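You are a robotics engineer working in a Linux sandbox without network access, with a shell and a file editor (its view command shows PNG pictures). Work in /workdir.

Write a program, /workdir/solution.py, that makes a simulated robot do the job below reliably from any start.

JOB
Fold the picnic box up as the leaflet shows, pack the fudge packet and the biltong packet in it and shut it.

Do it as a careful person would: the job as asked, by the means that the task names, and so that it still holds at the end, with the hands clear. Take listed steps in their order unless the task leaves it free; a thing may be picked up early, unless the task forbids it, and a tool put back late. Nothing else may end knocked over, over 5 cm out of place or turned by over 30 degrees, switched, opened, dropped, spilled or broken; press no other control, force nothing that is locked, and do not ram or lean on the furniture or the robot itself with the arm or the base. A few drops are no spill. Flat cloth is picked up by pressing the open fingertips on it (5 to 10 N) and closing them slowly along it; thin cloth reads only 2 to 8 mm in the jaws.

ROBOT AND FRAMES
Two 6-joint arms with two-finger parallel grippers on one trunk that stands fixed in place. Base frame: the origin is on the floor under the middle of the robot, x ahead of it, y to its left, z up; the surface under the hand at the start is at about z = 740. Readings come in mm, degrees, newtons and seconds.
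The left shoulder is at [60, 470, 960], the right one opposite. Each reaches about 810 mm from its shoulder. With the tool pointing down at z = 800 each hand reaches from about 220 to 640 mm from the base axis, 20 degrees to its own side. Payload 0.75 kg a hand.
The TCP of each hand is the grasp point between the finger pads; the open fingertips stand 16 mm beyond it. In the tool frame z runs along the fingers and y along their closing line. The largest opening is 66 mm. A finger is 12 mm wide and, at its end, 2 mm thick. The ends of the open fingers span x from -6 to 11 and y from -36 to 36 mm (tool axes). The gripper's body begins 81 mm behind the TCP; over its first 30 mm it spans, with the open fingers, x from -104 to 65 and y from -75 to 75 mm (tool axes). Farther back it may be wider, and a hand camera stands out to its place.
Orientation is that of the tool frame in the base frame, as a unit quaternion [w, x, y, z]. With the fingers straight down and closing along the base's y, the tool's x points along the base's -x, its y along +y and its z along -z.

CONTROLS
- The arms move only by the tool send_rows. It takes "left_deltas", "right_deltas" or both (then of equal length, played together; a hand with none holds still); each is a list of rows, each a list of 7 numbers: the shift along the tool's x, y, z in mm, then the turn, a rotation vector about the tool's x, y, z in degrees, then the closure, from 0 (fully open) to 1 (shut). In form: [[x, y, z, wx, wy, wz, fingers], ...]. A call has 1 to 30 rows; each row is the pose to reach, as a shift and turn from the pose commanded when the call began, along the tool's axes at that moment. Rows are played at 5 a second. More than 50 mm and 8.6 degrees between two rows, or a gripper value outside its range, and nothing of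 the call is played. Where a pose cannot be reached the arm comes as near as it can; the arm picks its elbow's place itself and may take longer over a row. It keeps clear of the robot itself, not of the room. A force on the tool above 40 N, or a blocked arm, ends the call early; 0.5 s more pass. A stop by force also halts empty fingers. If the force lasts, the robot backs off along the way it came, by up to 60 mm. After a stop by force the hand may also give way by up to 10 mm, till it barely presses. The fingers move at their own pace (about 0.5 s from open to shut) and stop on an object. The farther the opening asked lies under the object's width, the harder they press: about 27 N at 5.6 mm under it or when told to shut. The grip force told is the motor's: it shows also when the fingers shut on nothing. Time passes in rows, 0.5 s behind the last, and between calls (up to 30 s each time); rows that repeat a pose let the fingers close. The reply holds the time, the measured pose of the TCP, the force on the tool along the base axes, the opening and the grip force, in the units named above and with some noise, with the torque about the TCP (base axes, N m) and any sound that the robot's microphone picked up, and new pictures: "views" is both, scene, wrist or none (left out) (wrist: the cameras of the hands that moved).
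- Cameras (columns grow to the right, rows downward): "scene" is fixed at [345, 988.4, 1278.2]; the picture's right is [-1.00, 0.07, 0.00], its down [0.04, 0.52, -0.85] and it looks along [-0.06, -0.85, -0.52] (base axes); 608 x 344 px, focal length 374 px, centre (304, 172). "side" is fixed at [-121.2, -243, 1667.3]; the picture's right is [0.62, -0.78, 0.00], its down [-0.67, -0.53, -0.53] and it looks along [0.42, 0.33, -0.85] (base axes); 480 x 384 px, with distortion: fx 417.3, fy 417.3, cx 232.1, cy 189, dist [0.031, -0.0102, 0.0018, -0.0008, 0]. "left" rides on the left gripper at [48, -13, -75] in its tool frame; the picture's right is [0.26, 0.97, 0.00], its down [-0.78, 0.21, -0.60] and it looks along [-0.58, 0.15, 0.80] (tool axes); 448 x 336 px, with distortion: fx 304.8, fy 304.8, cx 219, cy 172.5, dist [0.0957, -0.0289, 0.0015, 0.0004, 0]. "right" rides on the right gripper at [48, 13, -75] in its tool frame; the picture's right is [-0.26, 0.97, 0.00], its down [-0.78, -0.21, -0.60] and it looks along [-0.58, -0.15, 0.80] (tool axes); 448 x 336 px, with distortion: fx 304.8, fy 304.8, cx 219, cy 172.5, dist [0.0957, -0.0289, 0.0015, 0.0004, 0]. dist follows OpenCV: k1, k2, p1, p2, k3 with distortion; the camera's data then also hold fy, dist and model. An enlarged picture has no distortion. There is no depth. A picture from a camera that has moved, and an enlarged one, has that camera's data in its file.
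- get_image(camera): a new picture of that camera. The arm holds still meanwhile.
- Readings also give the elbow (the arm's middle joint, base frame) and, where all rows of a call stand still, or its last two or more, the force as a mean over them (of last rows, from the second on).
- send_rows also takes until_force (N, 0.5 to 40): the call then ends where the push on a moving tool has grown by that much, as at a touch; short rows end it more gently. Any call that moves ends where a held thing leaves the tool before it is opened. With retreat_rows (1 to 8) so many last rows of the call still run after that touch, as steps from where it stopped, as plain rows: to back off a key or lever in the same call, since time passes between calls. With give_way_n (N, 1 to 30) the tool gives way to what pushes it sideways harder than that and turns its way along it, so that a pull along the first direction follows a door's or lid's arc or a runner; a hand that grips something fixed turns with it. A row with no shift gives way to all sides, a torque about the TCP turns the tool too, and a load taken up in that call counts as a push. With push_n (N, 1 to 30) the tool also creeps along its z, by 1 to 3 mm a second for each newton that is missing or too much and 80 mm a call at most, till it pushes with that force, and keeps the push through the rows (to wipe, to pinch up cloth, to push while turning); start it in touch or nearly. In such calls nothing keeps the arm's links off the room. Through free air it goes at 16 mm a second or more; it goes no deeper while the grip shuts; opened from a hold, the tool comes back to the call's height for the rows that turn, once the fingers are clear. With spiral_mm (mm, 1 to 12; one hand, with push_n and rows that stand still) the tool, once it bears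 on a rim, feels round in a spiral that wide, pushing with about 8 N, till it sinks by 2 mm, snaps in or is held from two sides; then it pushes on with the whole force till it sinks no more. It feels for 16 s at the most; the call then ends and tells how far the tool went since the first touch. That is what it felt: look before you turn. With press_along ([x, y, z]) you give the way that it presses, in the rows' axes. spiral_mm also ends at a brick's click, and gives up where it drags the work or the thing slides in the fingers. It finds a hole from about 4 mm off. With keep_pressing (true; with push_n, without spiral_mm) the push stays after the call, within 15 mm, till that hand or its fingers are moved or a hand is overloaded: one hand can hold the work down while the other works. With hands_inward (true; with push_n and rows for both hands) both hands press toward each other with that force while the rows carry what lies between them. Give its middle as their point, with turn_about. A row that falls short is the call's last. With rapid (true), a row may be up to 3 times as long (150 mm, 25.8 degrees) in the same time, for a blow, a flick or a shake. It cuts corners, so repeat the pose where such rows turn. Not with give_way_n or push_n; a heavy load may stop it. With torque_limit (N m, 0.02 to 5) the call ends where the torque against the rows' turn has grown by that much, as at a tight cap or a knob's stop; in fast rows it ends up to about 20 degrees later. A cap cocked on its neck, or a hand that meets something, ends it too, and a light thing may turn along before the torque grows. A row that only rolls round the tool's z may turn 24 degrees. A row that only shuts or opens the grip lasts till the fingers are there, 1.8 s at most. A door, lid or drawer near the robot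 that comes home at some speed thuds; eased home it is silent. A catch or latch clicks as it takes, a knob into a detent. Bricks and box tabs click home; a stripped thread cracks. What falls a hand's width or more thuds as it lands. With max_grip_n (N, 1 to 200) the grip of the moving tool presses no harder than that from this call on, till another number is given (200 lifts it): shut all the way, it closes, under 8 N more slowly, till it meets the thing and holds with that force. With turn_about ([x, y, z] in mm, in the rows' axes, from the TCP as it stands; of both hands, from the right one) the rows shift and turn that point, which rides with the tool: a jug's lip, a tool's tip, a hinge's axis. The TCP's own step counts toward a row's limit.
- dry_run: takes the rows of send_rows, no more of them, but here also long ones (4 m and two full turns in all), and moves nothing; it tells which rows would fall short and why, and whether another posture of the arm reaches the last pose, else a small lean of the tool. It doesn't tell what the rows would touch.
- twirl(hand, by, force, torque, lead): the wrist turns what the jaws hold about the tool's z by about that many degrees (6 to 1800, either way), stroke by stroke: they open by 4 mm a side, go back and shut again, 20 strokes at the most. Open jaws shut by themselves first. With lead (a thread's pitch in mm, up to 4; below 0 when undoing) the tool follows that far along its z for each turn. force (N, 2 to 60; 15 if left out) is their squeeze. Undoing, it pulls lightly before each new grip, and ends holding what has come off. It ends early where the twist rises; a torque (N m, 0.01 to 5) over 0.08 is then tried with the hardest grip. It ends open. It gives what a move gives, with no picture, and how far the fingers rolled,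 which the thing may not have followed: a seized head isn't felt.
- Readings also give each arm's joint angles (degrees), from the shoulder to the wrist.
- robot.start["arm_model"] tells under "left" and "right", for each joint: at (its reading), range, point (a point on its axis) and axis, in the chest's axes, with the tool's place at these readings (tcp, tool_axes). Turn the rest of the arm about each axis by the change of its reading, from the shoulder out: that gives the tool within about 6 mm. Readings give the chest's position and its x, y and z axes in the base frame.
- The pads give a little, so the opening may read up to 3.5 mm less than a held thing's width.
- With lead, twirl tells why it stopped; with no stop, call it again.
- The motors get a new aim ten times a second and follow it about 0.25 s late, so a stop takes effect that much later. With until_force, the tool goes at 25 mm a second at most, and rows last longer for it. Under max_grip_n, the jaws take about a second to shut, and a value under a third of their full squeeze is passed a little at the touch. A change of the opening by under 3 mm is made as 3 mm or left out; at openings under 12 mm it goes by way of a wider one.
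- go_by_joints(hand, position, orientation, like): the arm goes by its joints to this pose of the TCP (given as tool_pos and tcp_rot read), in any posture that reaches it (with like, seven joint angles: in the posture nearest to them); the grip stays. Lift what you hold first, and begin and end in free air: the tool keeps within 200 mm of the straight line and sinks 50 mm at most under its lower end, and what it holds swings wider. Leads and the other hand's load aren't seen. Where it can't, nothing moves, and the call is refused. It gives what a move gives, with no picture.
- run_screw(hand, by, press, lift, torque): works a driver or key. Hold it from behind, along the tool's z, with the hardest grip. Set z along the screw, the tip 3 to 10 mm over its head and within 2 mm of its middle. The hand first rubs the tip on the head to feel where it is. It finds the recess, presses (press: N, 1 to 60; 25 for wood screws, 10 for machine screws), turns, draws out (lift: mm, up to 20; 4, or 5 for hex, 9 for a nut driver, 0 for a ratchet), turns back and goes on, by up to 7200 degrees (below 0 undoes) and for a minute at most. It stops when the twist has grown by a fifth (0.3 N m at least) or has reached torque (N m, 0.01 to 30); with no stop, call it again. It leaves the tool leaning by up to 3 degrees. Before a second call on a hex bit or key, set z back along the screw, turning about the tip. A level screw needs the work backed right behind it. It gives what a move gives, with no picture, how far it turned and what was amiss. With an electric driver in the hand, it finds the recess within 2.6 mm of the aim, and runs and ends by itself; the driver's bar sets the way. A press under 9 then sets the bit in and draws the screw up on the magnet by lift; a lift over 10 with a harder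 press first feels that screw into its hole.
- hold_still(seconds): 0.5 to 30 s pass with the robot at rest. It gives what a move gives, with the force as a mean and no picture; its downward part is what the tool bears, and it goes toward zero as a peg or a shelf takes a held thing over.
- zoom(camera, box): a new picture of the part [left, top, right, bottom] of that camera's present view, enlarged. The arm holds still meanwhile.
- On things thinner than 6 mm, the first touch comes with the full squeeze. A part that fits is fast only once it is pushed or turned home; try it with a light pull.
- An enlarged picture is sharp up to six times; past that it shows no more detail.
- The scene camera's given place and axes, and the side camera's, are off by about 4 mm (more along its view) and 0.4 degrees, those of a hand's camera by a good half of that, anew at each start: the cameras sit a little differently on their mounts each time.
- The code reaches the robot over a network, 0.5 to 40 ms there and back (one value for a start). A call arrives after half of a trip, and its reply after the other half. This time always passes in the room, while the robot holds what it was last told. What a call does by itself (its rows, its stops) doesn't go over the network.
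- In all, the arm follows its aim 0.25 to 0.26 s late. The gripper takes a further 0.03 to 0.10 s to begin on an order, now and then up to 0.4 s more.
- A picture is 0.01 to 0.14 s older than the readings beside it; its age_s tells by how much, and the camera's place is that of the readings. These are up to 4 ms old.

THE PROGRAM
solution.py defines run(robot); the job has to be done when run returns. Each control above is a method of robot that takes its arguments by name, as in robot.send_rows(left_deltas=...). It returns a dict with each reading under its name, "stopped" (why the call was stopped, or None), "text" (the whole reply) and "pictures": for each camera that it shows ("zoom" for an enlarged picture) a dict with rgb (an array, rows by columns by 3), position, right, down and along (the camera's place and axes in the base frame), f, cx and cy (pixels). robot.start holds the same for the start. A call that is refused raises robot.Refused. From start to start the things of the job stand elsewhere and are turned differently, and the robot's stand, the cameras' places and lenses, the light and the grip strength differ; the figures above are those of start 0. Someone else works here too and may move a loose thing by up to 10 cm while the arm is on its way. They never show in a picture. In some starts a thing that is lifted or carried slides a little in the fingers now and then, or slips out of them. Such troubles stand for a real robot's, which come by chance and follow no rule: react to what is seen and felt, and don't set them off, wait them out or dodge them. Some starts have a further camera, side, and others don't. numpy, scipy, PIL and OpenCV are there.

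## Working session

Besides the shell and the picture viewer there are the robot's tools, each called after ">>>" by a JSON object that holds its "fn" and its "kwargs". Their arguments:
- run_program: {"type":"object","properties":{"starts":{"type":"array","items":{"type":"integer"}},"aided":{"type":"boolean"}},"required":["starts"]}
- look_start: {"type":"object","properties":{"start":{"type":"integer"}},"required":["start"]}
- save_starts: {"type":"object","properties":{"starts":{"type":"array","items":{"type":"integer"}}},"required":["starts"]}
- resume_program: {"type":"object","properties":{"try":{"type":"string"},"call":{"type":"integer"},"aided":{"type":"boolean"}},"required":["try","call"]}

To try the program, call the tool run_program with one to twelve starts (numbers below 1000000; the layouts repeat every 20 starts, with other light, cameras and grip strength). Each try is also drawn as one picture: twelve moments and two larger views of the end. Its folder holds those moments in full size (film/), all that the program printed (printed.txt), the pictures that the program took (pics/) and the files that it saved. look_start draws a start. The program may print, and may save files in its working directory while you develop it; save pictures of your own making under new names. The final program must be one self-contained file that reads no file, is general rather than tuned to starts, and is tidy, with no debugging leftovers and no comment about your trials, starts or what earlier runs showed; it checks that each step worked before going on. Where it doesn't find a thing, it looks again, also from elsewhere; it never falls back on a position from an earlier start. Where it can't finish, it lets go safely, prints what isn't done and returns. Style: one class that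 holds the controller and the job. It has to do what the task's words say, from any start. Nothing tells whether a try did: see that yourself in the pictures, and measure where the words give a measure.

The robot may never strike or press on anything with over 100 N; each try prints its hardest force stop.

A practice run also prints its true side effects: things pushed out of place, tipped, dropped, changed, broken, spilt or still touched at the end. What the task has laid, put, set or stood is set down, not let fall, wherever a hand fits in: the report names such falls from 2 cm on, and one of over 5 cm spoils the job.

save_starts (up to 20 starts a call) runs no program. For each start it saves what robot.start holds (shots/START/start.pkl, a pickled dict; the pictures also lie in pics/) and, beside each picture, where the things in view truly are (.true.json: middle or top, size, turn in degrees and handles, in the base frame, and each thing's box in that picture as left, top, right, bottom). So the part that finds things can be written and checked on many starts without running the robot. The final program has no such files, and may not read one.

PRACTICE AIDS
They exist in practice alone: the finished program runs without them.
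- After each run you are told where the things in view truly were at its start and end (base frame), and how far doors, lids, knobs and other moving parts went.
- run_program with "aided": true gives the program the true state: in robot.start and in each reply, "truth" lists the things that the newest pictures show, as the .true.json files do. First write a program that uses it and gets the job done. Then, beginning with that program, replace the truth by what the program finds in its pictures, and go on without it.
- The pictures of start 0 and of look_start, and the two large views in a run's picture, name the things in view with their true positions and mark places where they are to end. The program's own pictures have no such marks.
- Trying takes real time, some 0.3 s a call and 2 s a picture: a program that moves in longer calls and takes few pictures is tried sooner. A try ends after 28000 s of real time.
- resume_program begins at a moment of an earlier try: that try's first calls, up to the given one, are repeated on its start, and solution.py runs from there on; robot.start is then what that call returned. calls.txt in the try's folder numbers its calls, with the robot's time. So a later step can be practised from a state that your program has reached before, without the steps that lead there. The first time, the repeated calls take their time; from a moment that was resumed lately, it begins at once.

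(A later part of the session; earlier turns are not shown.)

```bash
cd /workdir; cat dev/st4.py; cat dev/st3.py
```

```text
class X(X):
    def chain(s,b,l,along,out=0,u=0):
        # point on the lid: along from its crease, out from its middle plane
        t=b+l; return s.W(u,91.7+53*cd(b)+along*cd(t)+out*sd(t),1.4+53*sd(b)+along*sd(t)-out*cd(t))
    def dirn(s,t): return s.S.Q@A(0,cd(t),sd(t))
    def tool(s,el): return s.S.Q@Rx(el-90)@DOWN
    def back(s,held=False,fold=130):
        L,R=s.L,s.R; Q=s.S.Q; n=Q@A(0,1,0); Z=A(0,0,1); lk=lambda t:s.look(t,(0,200,90),600)
        if not held: s.hold(R,0,58,Rx(33)@DOWN,18)
        P=lambda b,r:arcp(s.W(0,144.7,1.4),n,b,r)[0]
        rest=lambda:s.ang('back wall')*1.24+s.ang('lid')+s.ang('lid flap')*.2
        r0=s.lift(L,P,n,216.8,1,rest,top=42,need=1.6,H=4,roll=15)[0]
        o=TIP(25); T=s.tool; s.go(L,[(P(0,229)+Z*3,T(62)),(P(0,217-.45*217*sd(r0))+Z*2,None,None,-1.5*n)],o,8)
        s.go(L,[(P(b,r),T(a),None,Z3) for b,r,a in ((r0+3,208,55),(14,204,48),(24,198,42),(36,190,38))],o,14); lk('scooped')
        s.T.go(L,s.track(L,[(P(36,190),g,Z3) for g in (38,26,14,4,0,0,0)],T(38),1)); lk('gripped'); s.tips(L)
        def pose(b,l,f,F=0): return (s.chain(b,l,173.4)+s.dirn(b+l+f)*16,T(b+l+f),None,s.dirn(b+l)*F)
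        s.go(L,[pose(0,37,0),pose(10,32,0,4),pose(25,22,0,5),pose(45,10,0,4),pose(70,4,0,3),pose(90,0,0,2)],TIP(),22); s.wait(1); lk('back up')
        s.go(L,[pose(60,5,35),pose(35,8,75),pose(12,5,fold-25),pose(8,4,fold)],TIP(),25); s.wait(2); lk('flap')
        s.go(L,[pose(20,6,95),pose(33,10,66)],TIP(),25); s.T.go(L,L.stay(.5)*2); s.go(L,[(pose(33,10,66)[0]+s.dirn(109)*55,)],TIP()); lk('rest')
    def wing(s,k,top=170,t=3,H=6):
        name='right lid wing' if k>0 else 'left lid wing'; L=s.L; Q=s.S.Q; n=Q@A(k,0,0); sign=-k; Ln=44.5
        P=lambda b,r:arcp(s.W(82.2*k,245,1.4),n,b,r)[0]; N=lambda b:-n*sd(b)+A(0,0,cd(b)); at=s.S.inv(P(0,0)); lk=lambda t:s.look(t,at,300)
        r,o,Rh=s.lift(L,P,n,Ln,sign,lambda:s.ang(name),G=50 if k>0 else 63,roll=4 if k>0 else 2,H=H); s.stroke(L,P,n,Ln,o,r,60)
        s.T.go(L,s.track(L,[(P(b,Ln-r),g,-H*n) for g,b,r,H in ((50,72,8,5),(42,85,11,4),(34,100,11,4),(26,112,11,4))]+[(P(b,Ln-10),g,F*N(b)) for b,g,F in ((122,20,4.5),(133,14,5),(143,14,6),(153,14,7),(163,14,8),(170,14,10)) if b<=top],Rh,sign))
        s.wait(t); lk(f'over {top}'); s.tips(L)
        s.T.go(L,s.track(L,[(P(b,Ln-10),g,F*N(b)) for b,g,F in ((155,14,5),(138,14,2),(120,26,1),(105,34,0),(90,38,0),(75,40,0))],Rh,sign))
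        p=L.at(TIP(sign*20)); s.go(L,[(A(p[0],p[1],830),)],TIP(sign*20)); lk(name)
    def flatten(s,v=200):
        R=s.R; Q=s.S.Q; t=TIP(); b,l=s.ang('back wall'),s.ang('lid'); Rh=Q@Rx(35)@Rz(-90)@DOWN; a=v-144.7
        s.hop(R,s.chain(b,l,a,-22),Rh,1,t,880); s.go(R,[(s.chain(b*f,l*f,a,-1.4),) for f in np.linspace(1,0,6)]+[(None,None,None,(0,0,-18))],t,12); s.look('held',(0,150,40),500)
    def away(s,a,z=880):
        k=1 if a.h=='left' else -1; s.free(a,z); s.T.go(a,a.joint(s.W(0,470 if k>0 else -200,z-740),Rx(-k*25)@DOWN,None,TIP()))
    def slide(s,x,y,yaw=0):
        R=s.R; p=A(0,-88,24); U=lambda Q:Q@Rx(6)@DOWN
        s.hop(R,s.W(*p),U(s.S.Q),1-36/66,TIP()); s.T.go(R,R.stay(1)*3)
        s.go(R,[(A(x,y,740)+Rz(yaw)@p,U(Rz(yaw)))],TIP(),14,3); s.T.settle(R); s.T.go(R,R.stay(.5)*2); s.free(R,840); s.look('slid',(0,50,40),600)
    def close(s,al=24,l0=48):
        L,R=s.L,s.R; Q=s.S.Q; T=s.tool; t=TIP(); lk=lambda t:s.look(t,(0,30,90),560); v=Q@A(0,1,0)
        s.hop(R,s.W(0,-106,30),T(135),1,t,850); s.go(R,[(s.W(0,-94.5,30),)],t,6)
        s.hop(L,s.W(0,345,42),T(30),1,t,850); s.go(L,[(s.W(0,290,42),)],t); lk('under')
        s.go(L,[(s.chain(b,l,a,2.5),T(e)) for b,l,a,e in ((30,8,160,25),(45,12,140,20),(62,15,105,20),(80,15,60,22),(90,12,25,25))],t,22); lk('up')
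        s.go(L,[(s.chain(91,l,a,2.5),T(e),None,-v*F) for l,a,e,F in ((15,l0,28,1),(30,l0,32,1.5),(45,l0,40,2),(56,l0,46,2),(90-al,l0,52,1))],t,8); lk('ajar')
        p=lambda f,z:s.W(0,91.7-f,54.4+z)
        s.go(R,[(p(215,-20),),(p(215,26),T(145)),(p(185,28),),(p(166,26),)],t,12); lk('tucked')
        s.T.run(L=L.line([(s.chain(90,83,l0,2),T(56))],t,2.6),R=R.line([(p(167,13),)],t,2.2)); lk('in')
        s.go(R,[(p(200,16),),(p(200,70),),(p(140,70),T(120))],t,16); lk('free')
        s.go(R,[(p(140,20),),(p(140,-1),None,None,(0,0,-3))],t,8); lk('pressed')
        s.free(L,880); s.free(R,880); s.wait(3); lk('shut')
class X(X):
    def side(s,k,top=164,t=4):
        name='right side' if k>0 else 'left side'; L,R=s.L,s.R; Q=s.S.Q; n=Q@A(k,0,0)
        s.hold(R,-60*k,0,Rx(35)@DOWN if k>0 else Rz(-15)@Rx(42)@Rz(15)@DOWN,20,F=3*n); hp=lambda:s.W(86.5*k,42,1.4); P=lambda b,r:arcp(hp(),n,b,r)[0]; N=lambda b:-n*sd(b)+A(0,0,cd(b))
        r,o,Rh=s.lift(L,P,n,53.2,-k,lambda:s.ang(name),G=58 if k>0 else 66,roll=4 if k>0 else 2); s.stroke(L,P,n,53.2,o,r,60)
        s.T.go(L,s.track(L,[(P(b,r),g,-H*n) for g,b,r,H in ((50,72,45,5),(42,85,42,4),(34,100,42,4),(26,112,42,4))]+[(P(b,43),20,F*N(b)) for b,F in ((122,4.5),(133,5),(139,6),(145,8),(150,11),(155,14),(160,16))],Rh,-k))
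        F=16; o=TIP(-k*10)
        for i in range(3):
            e=(L.at(o)-P(top,43))@A(0,0,1); print('   high by',round(e,1)); s.look('deep',(60*k,0,40),300); s.tips(L)
            if e<2: break
            F=min(F+3,25); s.go(L,[(P(top,43),None,None,F*N(top))],o)
        s.wait(t); s.look(f'over {top} {t}',(60*k,0,40),300)
        s.T.go(L,s.track(L,[(P(b,43),g,F*N(b)) for b,g,F in ((148,20,6),(135,22,3),(120,26,1),(105,34,0),(92,42,0),(80,44,0))],Rh,-k))
        s.go(L,[(s.W(88*k,42,44),),(s.W(80*k,42,48),),(s.W(80*k,42,85),)],TIP(k*22),9); s.aside(L); s.free(R); s.look('rest',(60*k,0,40),300)
    def ear(s,a,ku,kv,tilt=20):
        name=f"{'right' if ku>0 else 'left'} {'back' if kv>0 else 'front'} ear"; Q=s.S.Q; sign=-ku*kv
        R=Q@Rx(-kv*tilt)@upright(A(ku,0,0),sign); R0=Q@Rx(-kv*tilt)@Ry(5*ku)@upright(A(ku,0,0),sign); P=lambda u,v,z:s.W(u*ku,v*kv,z); o=TIP(sign*27.5)
        s.hop(a,P(128,120,62),R0,1-55/66,o); s.go(a,[(P(128,120,15),)],o,12); o=TIP(sign*22.5)
        s.go(a,[(P(112,122,15),None,1-45/66),(P(88,126,15),),(P(75,122,15),),(P(64,113,16),),(P(57,100,18),R),(P(55,84,22),)],o,9)
        s.T.go(a,s.track(a,[(P(55,84,22),g,Z3) for g in (34,23,13,13)],R,sign)+s.track(a,[(P(u,v,24),g,Z3) for u,v,g in ((45,92,13),(48,100,13),(50,104,26),(51,105,40),(52,105,54),(52,105,66),(52,103,66),(51,97,66),(49,88,66),(48,78,66),(48,66,66),(50,54,66))],R,-sign))
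        s.T.go(a,[(a.ik(P(85,54,24)-R@TIP(),R),g,Z3,np.zeros(6)) for g in (.2,.4,.6,.8,1,1,1)]); s.wait(1); s.look('flat',(70*ku,90*kv,30),260); print('   gap',s.c.r[a.h+'_finger_gap'],s.c.r[a.h+'_grasp_force'])
        s.T.go(a,s.track(a,[(P(88,54,z),g,Z3) for g,z in ((14,24),(22,24),(30,28),(38,34),(44,44),(44,58),(44,74),(44,90))],R,sign)); s.look(name)
    def nudge(s,a,k,v=30,tilt=-15):
        n=s.S.Q@A(k,0,0); sg=1; R=s.S.Q@Rx(tilt)@upright(A(1,0,0),sg); o=TIP(sg*k*20)
        s.hop(a,s.W(106*k,v,42),R,1-40/66,o); s.go(a,[(s.W(86*k,v,42),None,None,-n)],o,5); s.look('pushed'); s.go(a,[(s.W(98*k,v,45),None,None,Z3),(s.W(98*k,v,90),)],o,15); s.look('nudge')
    def ears(s):
        L,R=s.L,s.R
        s.hold(L,0,20,Rx(-32)@DOWN,18); s.ear(R,1,-1,32); s.ear(R,-1,-1,20); s.aside(R); s.aside(L)
        s.hold(R,0,-20,Rx(32)@DOWN,18); s.ear(L,1,1); s.ear(L,-1,1); s.nudge(L,-1,50); s.nudge(L,1,50); s.aside(L); s.aside(R)
```

```bash
cd /workdir; cat dev/sim.py
```

```text
# local replica of robot + box, for design only
import mujoco, numpy as np, math, cv2, json, os
_G={}
for _f in ('lib','kin','vis'): exec(open(f'/workdir/dev/{_f}.py').read(),_G)
A,rv,lg,Rx,Ry,Rz,DOWN,R2q,fk,ik,SH,SG,PAN,TH,LIM,H=[_G[k] for k in 'A rv lg Rx Ry Rz DOWN R2q fk ik SH SG PAN TH LIM H'.split()]
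KP=A(60,265,227,60,45,10.4); FR=A(.3,.68,.3,.1,.2,.3)*math.pi/180*KP; DAMP=A(7,24,20,6.8,6.3,1.2); ARM=A(.1,.395,.383,.14,.02,.05)
CREASE={'right side':176,'left side':176,'right back ear':48,'left back ear':48,'right front ear':48,'left front ear':48,'front wall':176,'wall top':168,'inner wall':167,
        'back wall':173,'lid':164,'right lid wing':160,'left lid wing':160,'lid flap':155}
def s3(v,k=1e-3): return ' '.join(f'{x*k:.6g}' for x in np.ravel(v))
def layout(start):
    T={}
    for c in ('scene','side','left','right'):
        f=f'/workdir/shots/{start}/pics/000_{c}.true.json'
        if os.path.exists(f):
            d=json.load(open(f))
            for t in (d if isinstance(d,list) else d['things']): T[t['name']]=t
    return T
class Refused(Exception): pass
class Sim:
    Refused=Refused
    def __init__(s,start=12,box=None,k=.0019,share=.45,mu_f=1.,mu_t=.35,mu_c=.5,ang=None,err=None,seed=0,pk=.08,dt=.002,rest=None,bonus=.15,grip=27,locked=False,packed=False):
        T=layout(start); s.rng=np.random.default_rng(seed); s.share=share; s.bonus=bonus; s.err=err or {h:np.zeros(9) for h in H}
        b=T['picnic box']; bx,by,yaw=box or (*b['centre'][:2],b['yaw'])
        lx=next((t['centre'][0] for n,t in T.items() if 'leaflet' in n),674); s.lx=lx
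        meshes=[]; act=[]; eq=[]; W=[]
        def finger(sg):
            P=[(x,y*sg,z) for z,x0,x1,y1 in ((16,-2.5,7.5,2),(6,-5.5,10.5,4),(-39,-18,23,18),(-75,-20,25,28)) for x in (x0,x1) for y in (0,y1)]
            return P
        for sg in (1,-1): meshes.append(f'<mesh name="f{sg}" vertex="{s3(finger(sg))}"/>')
        for h in H:
            ax=('0 0 1','0 1 0','0 1 0','0 0 1','0 1 0','0 0 1'); pos=(SH[h]+s.err[h][6:9],(0,0,0),(60,0,300),(0,0,200),(0,0,100),(0,0,70))
            x=''; c=2 if h=='left' else 4; col=f'contype="{c}" conaffinity="{7-c}" rgba=".25 .25 .3 1"'
            geo=('',f'<geom name="{h} upper" type="capsule" fromto="0 0 0 0 0 .3" size=".035" {col}/>',f'<geom name="{h} fore" type="capsule" fromto="0 0 0 0 0 .2" size=".032" {col}/>',
                 f'<geom name="{h} fore2" type="box" pos="0 0 .06" size=".022 .04 .055" {col}/>',f'<geom name="{h} wrist" type="box" pos="0 0 .03" size=".03 .035 .04" {col}/>','')
            for i in range(6):
                x+=f'<body name="{h}{i}" pos="{s3(pos[i])}" gravcomp="1"><inertial pos="0 0 .05" mass="{(.8,.8,.35,.35,.15,.5)[i]}" diaginertia=".002 .002 .001"/><joint name="{h}{i}" axis="{ax[i]}" damping="{DAMP[i]}" armature="{ARM[i]}" frictionloss="{FR[i]}" solreffriction=".005 1" solimpfriction=".99 .999 .001"/>'+geo[i]
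                act.append(f'<position joint="{h}{i}" kp="{KP[i]}"/>')
            x+=f'<body name="{h}" pos="0 0 .13" gravcomp="1"><geom name="{h} rail" type="box" pos="{s3((2.5,0,-96))}" size="{s3((25,75,15))}" mass=".01" {col}/><geom name="{h} mount" type="box" pos="{s3((-62,0,-128))}" size="{s3((42,24,24))}" mass=".01" {col}/><geom name="{h} cam" type="box" pos="{s3((52,-13 if h=="left" else 13,-84))}" size="{s3((13,10,13))}" mass=".01" {col}/>'
            for sg in (1,-1):
                x+=f'<body name="{h}f{sg}" gravcomp="1"><joint name="{h}f{sg}" type="slide" axis="0 {sg} 0" armature=".25" damping="40"/><geom name="{h} finger{sg}" type="mesh" mesh="f{sg}" mass=".05" priority="2" friction="{mu_f} .005 .0001" {col.replace(".25 .25 .3",".35 .35 .5" if sg>0 else ".5 .3 .3")}/></body>'
            act.append(f'<position joint="{h}f1" kp="19200" forcerange="-54 54"/>'); eq.append(f'<joint joint1="{h}f1" joint2="{h}f-1" solref=".004 1" solimp=".99 .999 .001"/>')
            W.append(x+'</body>'*7)
        def panel(n,o0):
            par,p,a,poly=PAN[n]; o=A(*p,0); poly=np.array(poly,float)
            if n=='inner wall': poly=poly[[0,9,10,11]]
            if n=='base': poly[:2,1]=-83
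            V=[(u-o[0],v-o[1],z) for u,v in poly for z in (-TH/2,TH/2)]; meshes.append(f'<mesh name="{n}" vertex="{s3(V)}"/>')
            col='.8 .6 .35' if n in('base','lid','wall top') else '.85 .5 .3' if 'ear' in n or 'wing' in n else '.75 .65 .3' if 'side' in n or 'flap' in n or 'inner' in n else '.7 .55 .4'
            g=f'<geom name="{n}" type="mesh" mesh="{n}" density="180" friction="{mu_c} .005 .0001" rgba="{col} 1"/>'
            def extra(nm,P):
                meshes.append(f'<mesh name="{nm}" vertex="{s3([(u-o[0],v-o[1],z) for u,v in P for z in (-TH/2,TH/2)])}"/>')
                return f'<geom name="{nm}" type="mesh" mesh="{nm}" density="180" friction="{mu_c} .005 .0001" rgba="{col} 1"/>'
            rect=lambda a,b,c,d:[(a,c),(b,c),(b,d),(a,d)]
            if n=='inner wall':
                for j in (1,5): g+=extra(f'tab{j}',np.array(PAN[n][3],float)[j:j+4])
            if n=='base':
                for j,r in enumerate(((-86.5,86.5,-91.5,-87.5),(-86.5,-67,-87.5,-83),(-29,29,-87.5,-83),(67,86.5,-87.5,-83))): g+=extra(f'base{j}',rect(*r))
            kids=''.join(panel(m,o) for m in PAN if PAN[m][0]==n)
            if par is None: return f'<body name="base" pos="{s3((bx,by,741.4))}" quat="{s3(R2q(Rz(yaw)),1)}"><freejoint name="base"/>{g}{kids}</body>'
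            kk=k*CREASE[n]/176*180/math.pi
            return f'<body name="{n}" pos="{s3(o-o0)}"><joint name="{n}" axis="{a[0]} {a[1]} 0" stiffness="{kk*5.5}" damping="{kk*.03}" armature="4e-5" range="-3 3.002" solreflimit=".005 1"/>{g}{kids}</body>'
        W.append(panel('base',A(0,0,0)))
        for n,col in (('fudge packet','.9 .8 .1'),('biltong packet','.7 .1 .1')):
            t=T.get(n) or {'centre':[300 if 'fudge' in n else 420,-300,751],'yaw':0,'size':[110,45,22] if 'fudge' in n else [120,50,22]}
            if packed: t=dict(t,centre=A(bx,by,754)+Rz(yaw)@A(-32 if 'fudge' in n else 30,3,0),yaw=yaw+90)
            W.append(f'<body name="{n}" pos="{s3(t["centre"])}" quat="{s3(R2q(Rz(t["yaw"])),1)}"><freejoint name="{n}"/><geom name="{n}" type="box" size="{s3(t["size"],5e-4)}" mass="{.125 if "fudge" in n else .07}" friction=".5 .005 .0001" rgba="{col} 1"/></body>')
        meshes.append('<mesh name="l1" vertex="%s"/><mesh name="l2" vertex="%s"/>'%(s3([(x,y,z) for x,z in((-96,0),(96,0),(-5,265)) for y in(-210,210)]),s3([(x,y,z) for x,z in((-96,0),(96,0),(5,265),(-96,3)) for y in(-210,210)])))
        xml=f'''<mujoco><compiler angle="radian"/><option timestep="{dt}" integrator="implicitfast" cone="elliptic" impratio="10"><flag multiccd="enable"/></option>
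<default><geom solref=".005 1" solimp=".97 .995 .001" condim="3" contype="1" conaffinity="7"/></default><asset>{"".join(meshes)}</asset><worldbody>
<geom name="table" type="plane" pos=".5 0 .74" size=".4 .8 .02" priority="1" friction="{mu_t} .005 .0001" rgba=".4 .6 .45 1"/>
<geom name="shelf" type="box" pos="0 0 .8115" size=".158 .6 .0215" rgba=".15 .15 .15 1" group="3"/>
<geom name="leaflet1" type="mesh" mesh="l1" pos="{s3((lx,330,740))}" rgba=".9 .9 .85 1" group="3"/><geom name="leaflet2" type="mesh" mesh="l2" pos="{s3((lx,-126,740))}" rgba=".9 .9 .85 1" group="3"/>
{"".join(W)}</worldbody><equality>{"".join(eq)}{"".join(f'<joint name="lock{i}" joint1="{n}" polycoef="1.5708 0 0 0 0" active="false"/>' for i,n in enumerate(("front wall","wall top","inner wall")))}</equality><actuator>{"".join(act)}</actuator></mujoco>'''
        s.m=m=mujoco.MjModel.from_xml_string(xml); s.d=d=mujoco.MjData(m)
        s.qa={h:[m.joint(f'{h}{i}').qposadr[0] for i in range(6)] for h in H}; s.fa={h:[m.joint(f'{h}f{g}').qposadr[0] for g in (1,-1)] for h in H}
        s.names=list(CREASE); s.ca=np.array([m.joint(n).qposadr[0] for n in s.names]); s.acc=np.zeros(14); s.cmd={}; s.gcmd={h:0. for h in H}; s.gnow=dict(s.gcmd); s.grip=grip; s.maxgrip={h:grip for h in H}
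        for i,h in enumerate(H):
            s.cmd[h]=(A(455,334,1013) if h=='left' else A(338,-99,974),DOWN); q=np.radians(ik(h,*s.cmd[h])); d.qpos[s.qa[h]]=q+np.radians(s.err[h][:6]); d.ctrl[7*i:7*i+6]=d.qpos[s.qa[h]]; d.qpos[s.fa[h]]=.033; d.ctrl[7*i+6]=.033
        for n,a in (ang or {}).items():
            j=s.names.index(n); d.qpos[s.ca[j]]=m.qpos_spring[s.ca[j]]=math.radians(a); s.acc[j]=abs(a)
        for n,a in (rest or {}).items():
            j=s.names.index(n); m.qpos_spring[s.ca[j]]=math.radians(a); s.acc[j]=abs(a)
        s.cj=np.array([m.joint(n).id for n in s.names]); s.k0=m.jnt_stiffness[s.cj].copy(); s.ref=np.degrees(m.qpos_spring[s.ca]); s.qf=np.degrees(d.qpos[s.ca])-np.clip(np.degrees(d.qpos[s.ca])-s.ref,-7,7)*-1/5.5; s.locked=False; s.hits={}; s.film=[]; s.amax=np.zeros(14); s.peak=0; s.calls=0; s.cams={}; s.watch=None
        if locked: d.eq_active[2:5]=1
        s.advance(.3); s.start=s.reply(); s.start['pictures']={}
    def qread(s,h): return np.degrees(s.d.qpos[s.qa[h]])-s.err[h][:6]
    def wrench(s,h):
        i=H.index(h); J=fk(h,s.qread(h),True)[2].copy(); J[:3]/=1000
        return -np.linalg.lstsq(J.T,s.d.actuator_force[7*i:7*i+6]-DAMP*s.d.qvel[[s.m.joint(f'{h}{j}').dofadr[0] for j in range(6)]],rcond=1e-4)[0]
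    def advance(s,T):
        m,d=s.m,s.d
        for _ in range(round(T/.02)):
            for i,h in enumerate(H):
                s.gnow[h]+=np.clip(s.gcmd[h]-s.gnow[h],-.04,.04); d.ctrl[7*i+6]=.033*(1-s.gnow[h])-(.0028 if s.gnow[h]>.999 else 0)*0
                m.actuator_forcerange[7*i+6]=(-2*s.maxgrip[h],54)
            if _ or d.time>0: mujoco.mj_step(m,d,round(.02/m.opt.timestep))
            a=np.degrees(d.qpos[s.ca]); r=s.ref; b=np.abs(a); t=np.maximum(0,b-14)*s.share; t=np.clip(np.sign(a)*np.maximum(t,np.abs(r)*(r*a>0)+(np.maximum(0,b-14)*(s.share+s.bonus)-np.abs(r))*.02/4),-28.6,95)
            r=np.where((a>0)&(t>np.maximum(r,0)),t,np.where((a<0)&(t<np.minimum(r,0)),t,r)); r=np.where(r>0,np.minimum(r,np.maximum(a+31,0)),r)
            s.ref=r; s.amax=np.maximum(s.amax,a); s.acc=np.maximum(s.acc,np.abs(a)); kk=1/5.5+4.5/5.5*np.exp(-np.maximum(0,s.acc-15)/12); s.qf=np.clip(s.qf,a-7/5.5,a+7/5.5); m.jnt_stiffness[s.cj]=s.k0*(kk+1); m.qpos_spring[s.ca]=np.radians((kk*r+s.qf)/(kk+1))
            if 0 and not s.locked and abs(a[6]+a[7]+a[8]-270)<2.5 and abs(a[6]-90)<3 and abs(a[7]-90)<20: s.locked=True; d.eq_active[2:5]=1
            if round(d.time/.02)%5==0 and d.time>0: s.contacts()
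    def contacts(s):
        m,d=s.m,s.d; f=np.zeros(6); tot={}
        for i in range(d.ncon):
            a,b=sorted(m.geom(g).name for g in d.contact.geom[i])
            mujoco.mj_contactForce(m,d,i,f); tot[a,b]=tot.get((a,b),0)+f[0]
        for k,v in tot.items():
            if v>.05: s.hits[k]=max(s.hits.get(k,0),round(v,1))
        s.now=tot
        if not hasattr(s,'pairs'):
            nm=[m.geom(i).name for i in range(m.ngeom)]; Lg=[i for i,n in enumerate(nm) if n.startswith('left ') and n not in CREASE]; Rg=[i for i,n in enumerate(nm) if n.startswith('right ') and n not in CREASE]
            fx=[i for i,n in enumerate(nm) if n in('shelf','leaflet1','leaflet2')]; card=[i for i,n in enumerate(nm) if n in CREASE or n in('base','table')]
            s.pairs=np.array([(a,b) for a in Lg for b in Rg]+[(a,b) for a in Lg+Rg for b in fx]+[(a,b) for a in Lg+Rg for b in card if 'finger' not in nm[a]]); s.near={}; s.nm=nm; s.tag=''
        a,b=s.pairs.T; rb=np.where(m.geom_rbound>0,m.geom_rbound,9)
        for a,b in s.pairs[np.linalg.norm(d.geom_xpos[a]-d.geom_xpos[b],axis=1)<rb[a]+rb[b]+.012]:
            x=mujoco.mj_geomDistance(m,d,a,b,.012,None)*1000; k=s.nm[a]+'|'+s.nm[b]
            if x<11.9 and x!=0 and x<s.near.get(k,(99,))[0]: s.near[k]=(round(x),s.calls)
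    def ang(s): return dict(zip(s.names,np.degrees(s.d.qpos[s.ca]).round(1).tolist()))
    def rests(s): return dict(zip(s.names,s.ref.round(1).tolist()))
    def truth(s):
        d=s.d; out=[]
        for n in ('base','fudge packet','biltong packet'):
            R=d.body(n).xmat.reshape(3,3)
            out.append({'name':'picnic box' if n=='base' else n,'centre':(d.body(n).xpos*1000).round(1).tolist(),'yaw':round(math.degrees(math.atan2(R[1,0],R[0,0])),1),'tilt':round(math.degrees(math.acos(min(1,R[2,2])))),'R':R.copy()})
        for n,a in s.ang().items(): out.append({'name':'picnic box '+n,'now':a,'pivot':(d.body(n).xpos*1000).round(1).tolist()})
        return out
    def reply(s,stopped=None):
        r={'time':round(s.d.time,2),'stopped':stopped,'text':'','pictures':{},'truth':s.truth()}; s.calls+=1
        for i,h in enumerate(H):
            q=s.qread(h); p,R=fk(h,q); w=s.wrench(h)
            r.update({h+'_tool_pos':p.round(1).tolist(),h+'_tcp_rot':R2q(R),h+'_force':w[:3].round(1).tolist(),h+'_ft_torque':w[3:].round(2).tolist(),
                      h+'_finger_gap':round(max(0,s.d.qpos[s.fa[h]].sum()*1000),1),h+'_grasp_force':round(max(0,-s.d.actuator_force[7*i+6]/2),1)})
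        return r
    def hold_still(s,seconds): s.advance(seconds); return s.reply()
    def get_image(s,camera): s.calls+=1; return {'pictures':{camera:None},'truth':s.truth(),'time':round(s.d.time,2)}
    def zoom(s,camera,box): return s.get_image('zoom')
    def send_rows(s,left_deltas=None,right_deltas=None,views=None,max_grip_n=None):
        rows={h:np.array(r,float) for h,r in zip(H,(left_deltas,right_deltas)) if r is not None}; n=len(next(iter(rows.values()))); P={}
        if n>30: raise Refused('rows')
        for h,r in rows.items():
            if max_grip_n: s.maxgrip[h]=min(s.grip,max_grip_n)
            p0,R0=s.cmd[h]; P[h]=[(p0,R0,s.gcmd[h])]+[(p0+R0@x[:3],R0@rv(x[3:6]),x[6]) for x in r]
            for a,b in zip(P[h],P[h][1:]):
                if np.linalg.norm(a[0]-b[0])>50 or np.linalg.norm(lg(a[1].T@b[1]))>8.6 or not 0<=b[2]<=1: raise Refused(f'row too long {h} {b[0]-a[0]} {lg(a[1].T@b[1])}')
        stop=None
        for k in range(n):
            for f in (.5,1):
                for h in P:
                    a,b=P[h][k],P[h][k+1]; s.cmd[h]=(a[0]+(b[0]-a[0])*f,a[1]@rv(lg(a[1].T@b[1])*f)); s.gcmd[h]=b[2]; q=ik(h,*s.cmd[h]); i=H.index(h)
                    if q is None: raise Refused('unreachable')
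                    old=np.degrees(s.d.ctrl[7*i:7*i+6])-s.err[h][:6]
                    alt=q*A(1,1,1,1,-1,1)+A(0,0,0,180,0,180); q,alt=[(x+180)%360-180 for x in (q,alt)]
                    if np.abs(alt-old).sum()<np.abs(q-old).sum(): q=alt
                    if np.abs(q-old).max()>40 or (q<LIM[:,0]-1).any() or (q>LIM[:,1]+1).any(): raise Refused(f'joint jump/limit {h} {q} {old}')
                    s.d.ctrl[7*i:7*i+6]=np.radians(q+s.err[h][:6])
                s.advance(.1)
                F=max(np.linalg.norm(s.wrench(h)[:3]) for h in H); s.peak=max(s.peak,F)
                if F>52: stop=f'force {F:.0f}'; break
            if s.watch: s.watch()
            if stop: break
        if stop:
            for h in P: s.cmd[h]=fk(h,s.qread(h)); i=H.index(h); s.d.ctrl[7*i:7*i+6]=s.d.qpos[s.qa[h]]
        s.advance(.5); return s.reply(stop)
    def render(s,at,az=200,el=30,width=400,size=(400,300),allg=False,tag=''):
        w,h=size; D=1.2; al=-(Rz(az)@A(math.cos(math.radians(el)),0,math.sin(math.radians(el)))); ri=np.cross(al,A(0,0,1)); ri/=np.linalg.norm(ri); dn=np.cross(al,ri)
        f=w*D/(width/1000); X,Y=np.meshgrid((np.arange(w)-w/2)/f,(np.arange(h)-h/2)/f); V=(al+X[...,None]*ri+Y[...,None]*dn).reshape(-1,3); V/=np.linalg.norm(V,axis=1)[:,None]
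        gid=np.zeros(w*h,np.int32); dist=np.zeros(w*h); N=np.zeros(w*h*3)
        mujoco.mj_multiRay(s.m,s.d,np.asarray(at)/1000-al*D,V.ravel(),np.array([1,1,1,allg,0,0],np.uint8),1,-1,gid,dist,N,w*h,10)
        N=N.reshape(-1,3); L=A(.3,.5,.8); img=s.m.geom_rgba[gid,:3]*(.62+.25*(N@L)+.25*np.abs(N@al))[:,None]; img[gid<0]=1
        img=(img.reshape(h,w,3).clip(0,1)*255).astype(np.uint8); g=gid.reshape(h,w); img[1:,1:][(g[1:,1:]!=g[:-1,1:])|(g[1:,1:]!=g[1:,:-1])]//=2
        cv2.putText(img,tag,(3,14),0,.45,(0,0,160),1,cv2.LINE_AA); return img
    def snap(s,tag='',at=None,**kw): s.film.append(s.render(s.d.body('base').xpos*1000+A(0,0,50) if at is None else at,tag=tag,**kw))
    def save(s,cols=4,f='/workdir/dev/m.png'):
        if not s.film: return
        F=s.film+[np.zeros_like(s.film[0])]*(-len(s.film)%cols)
        cv2.imwrite(f,np.vstack([np.hstack(F[i:i+cols]) for i in range(0,len(F),cols)])[...,::-1])
```

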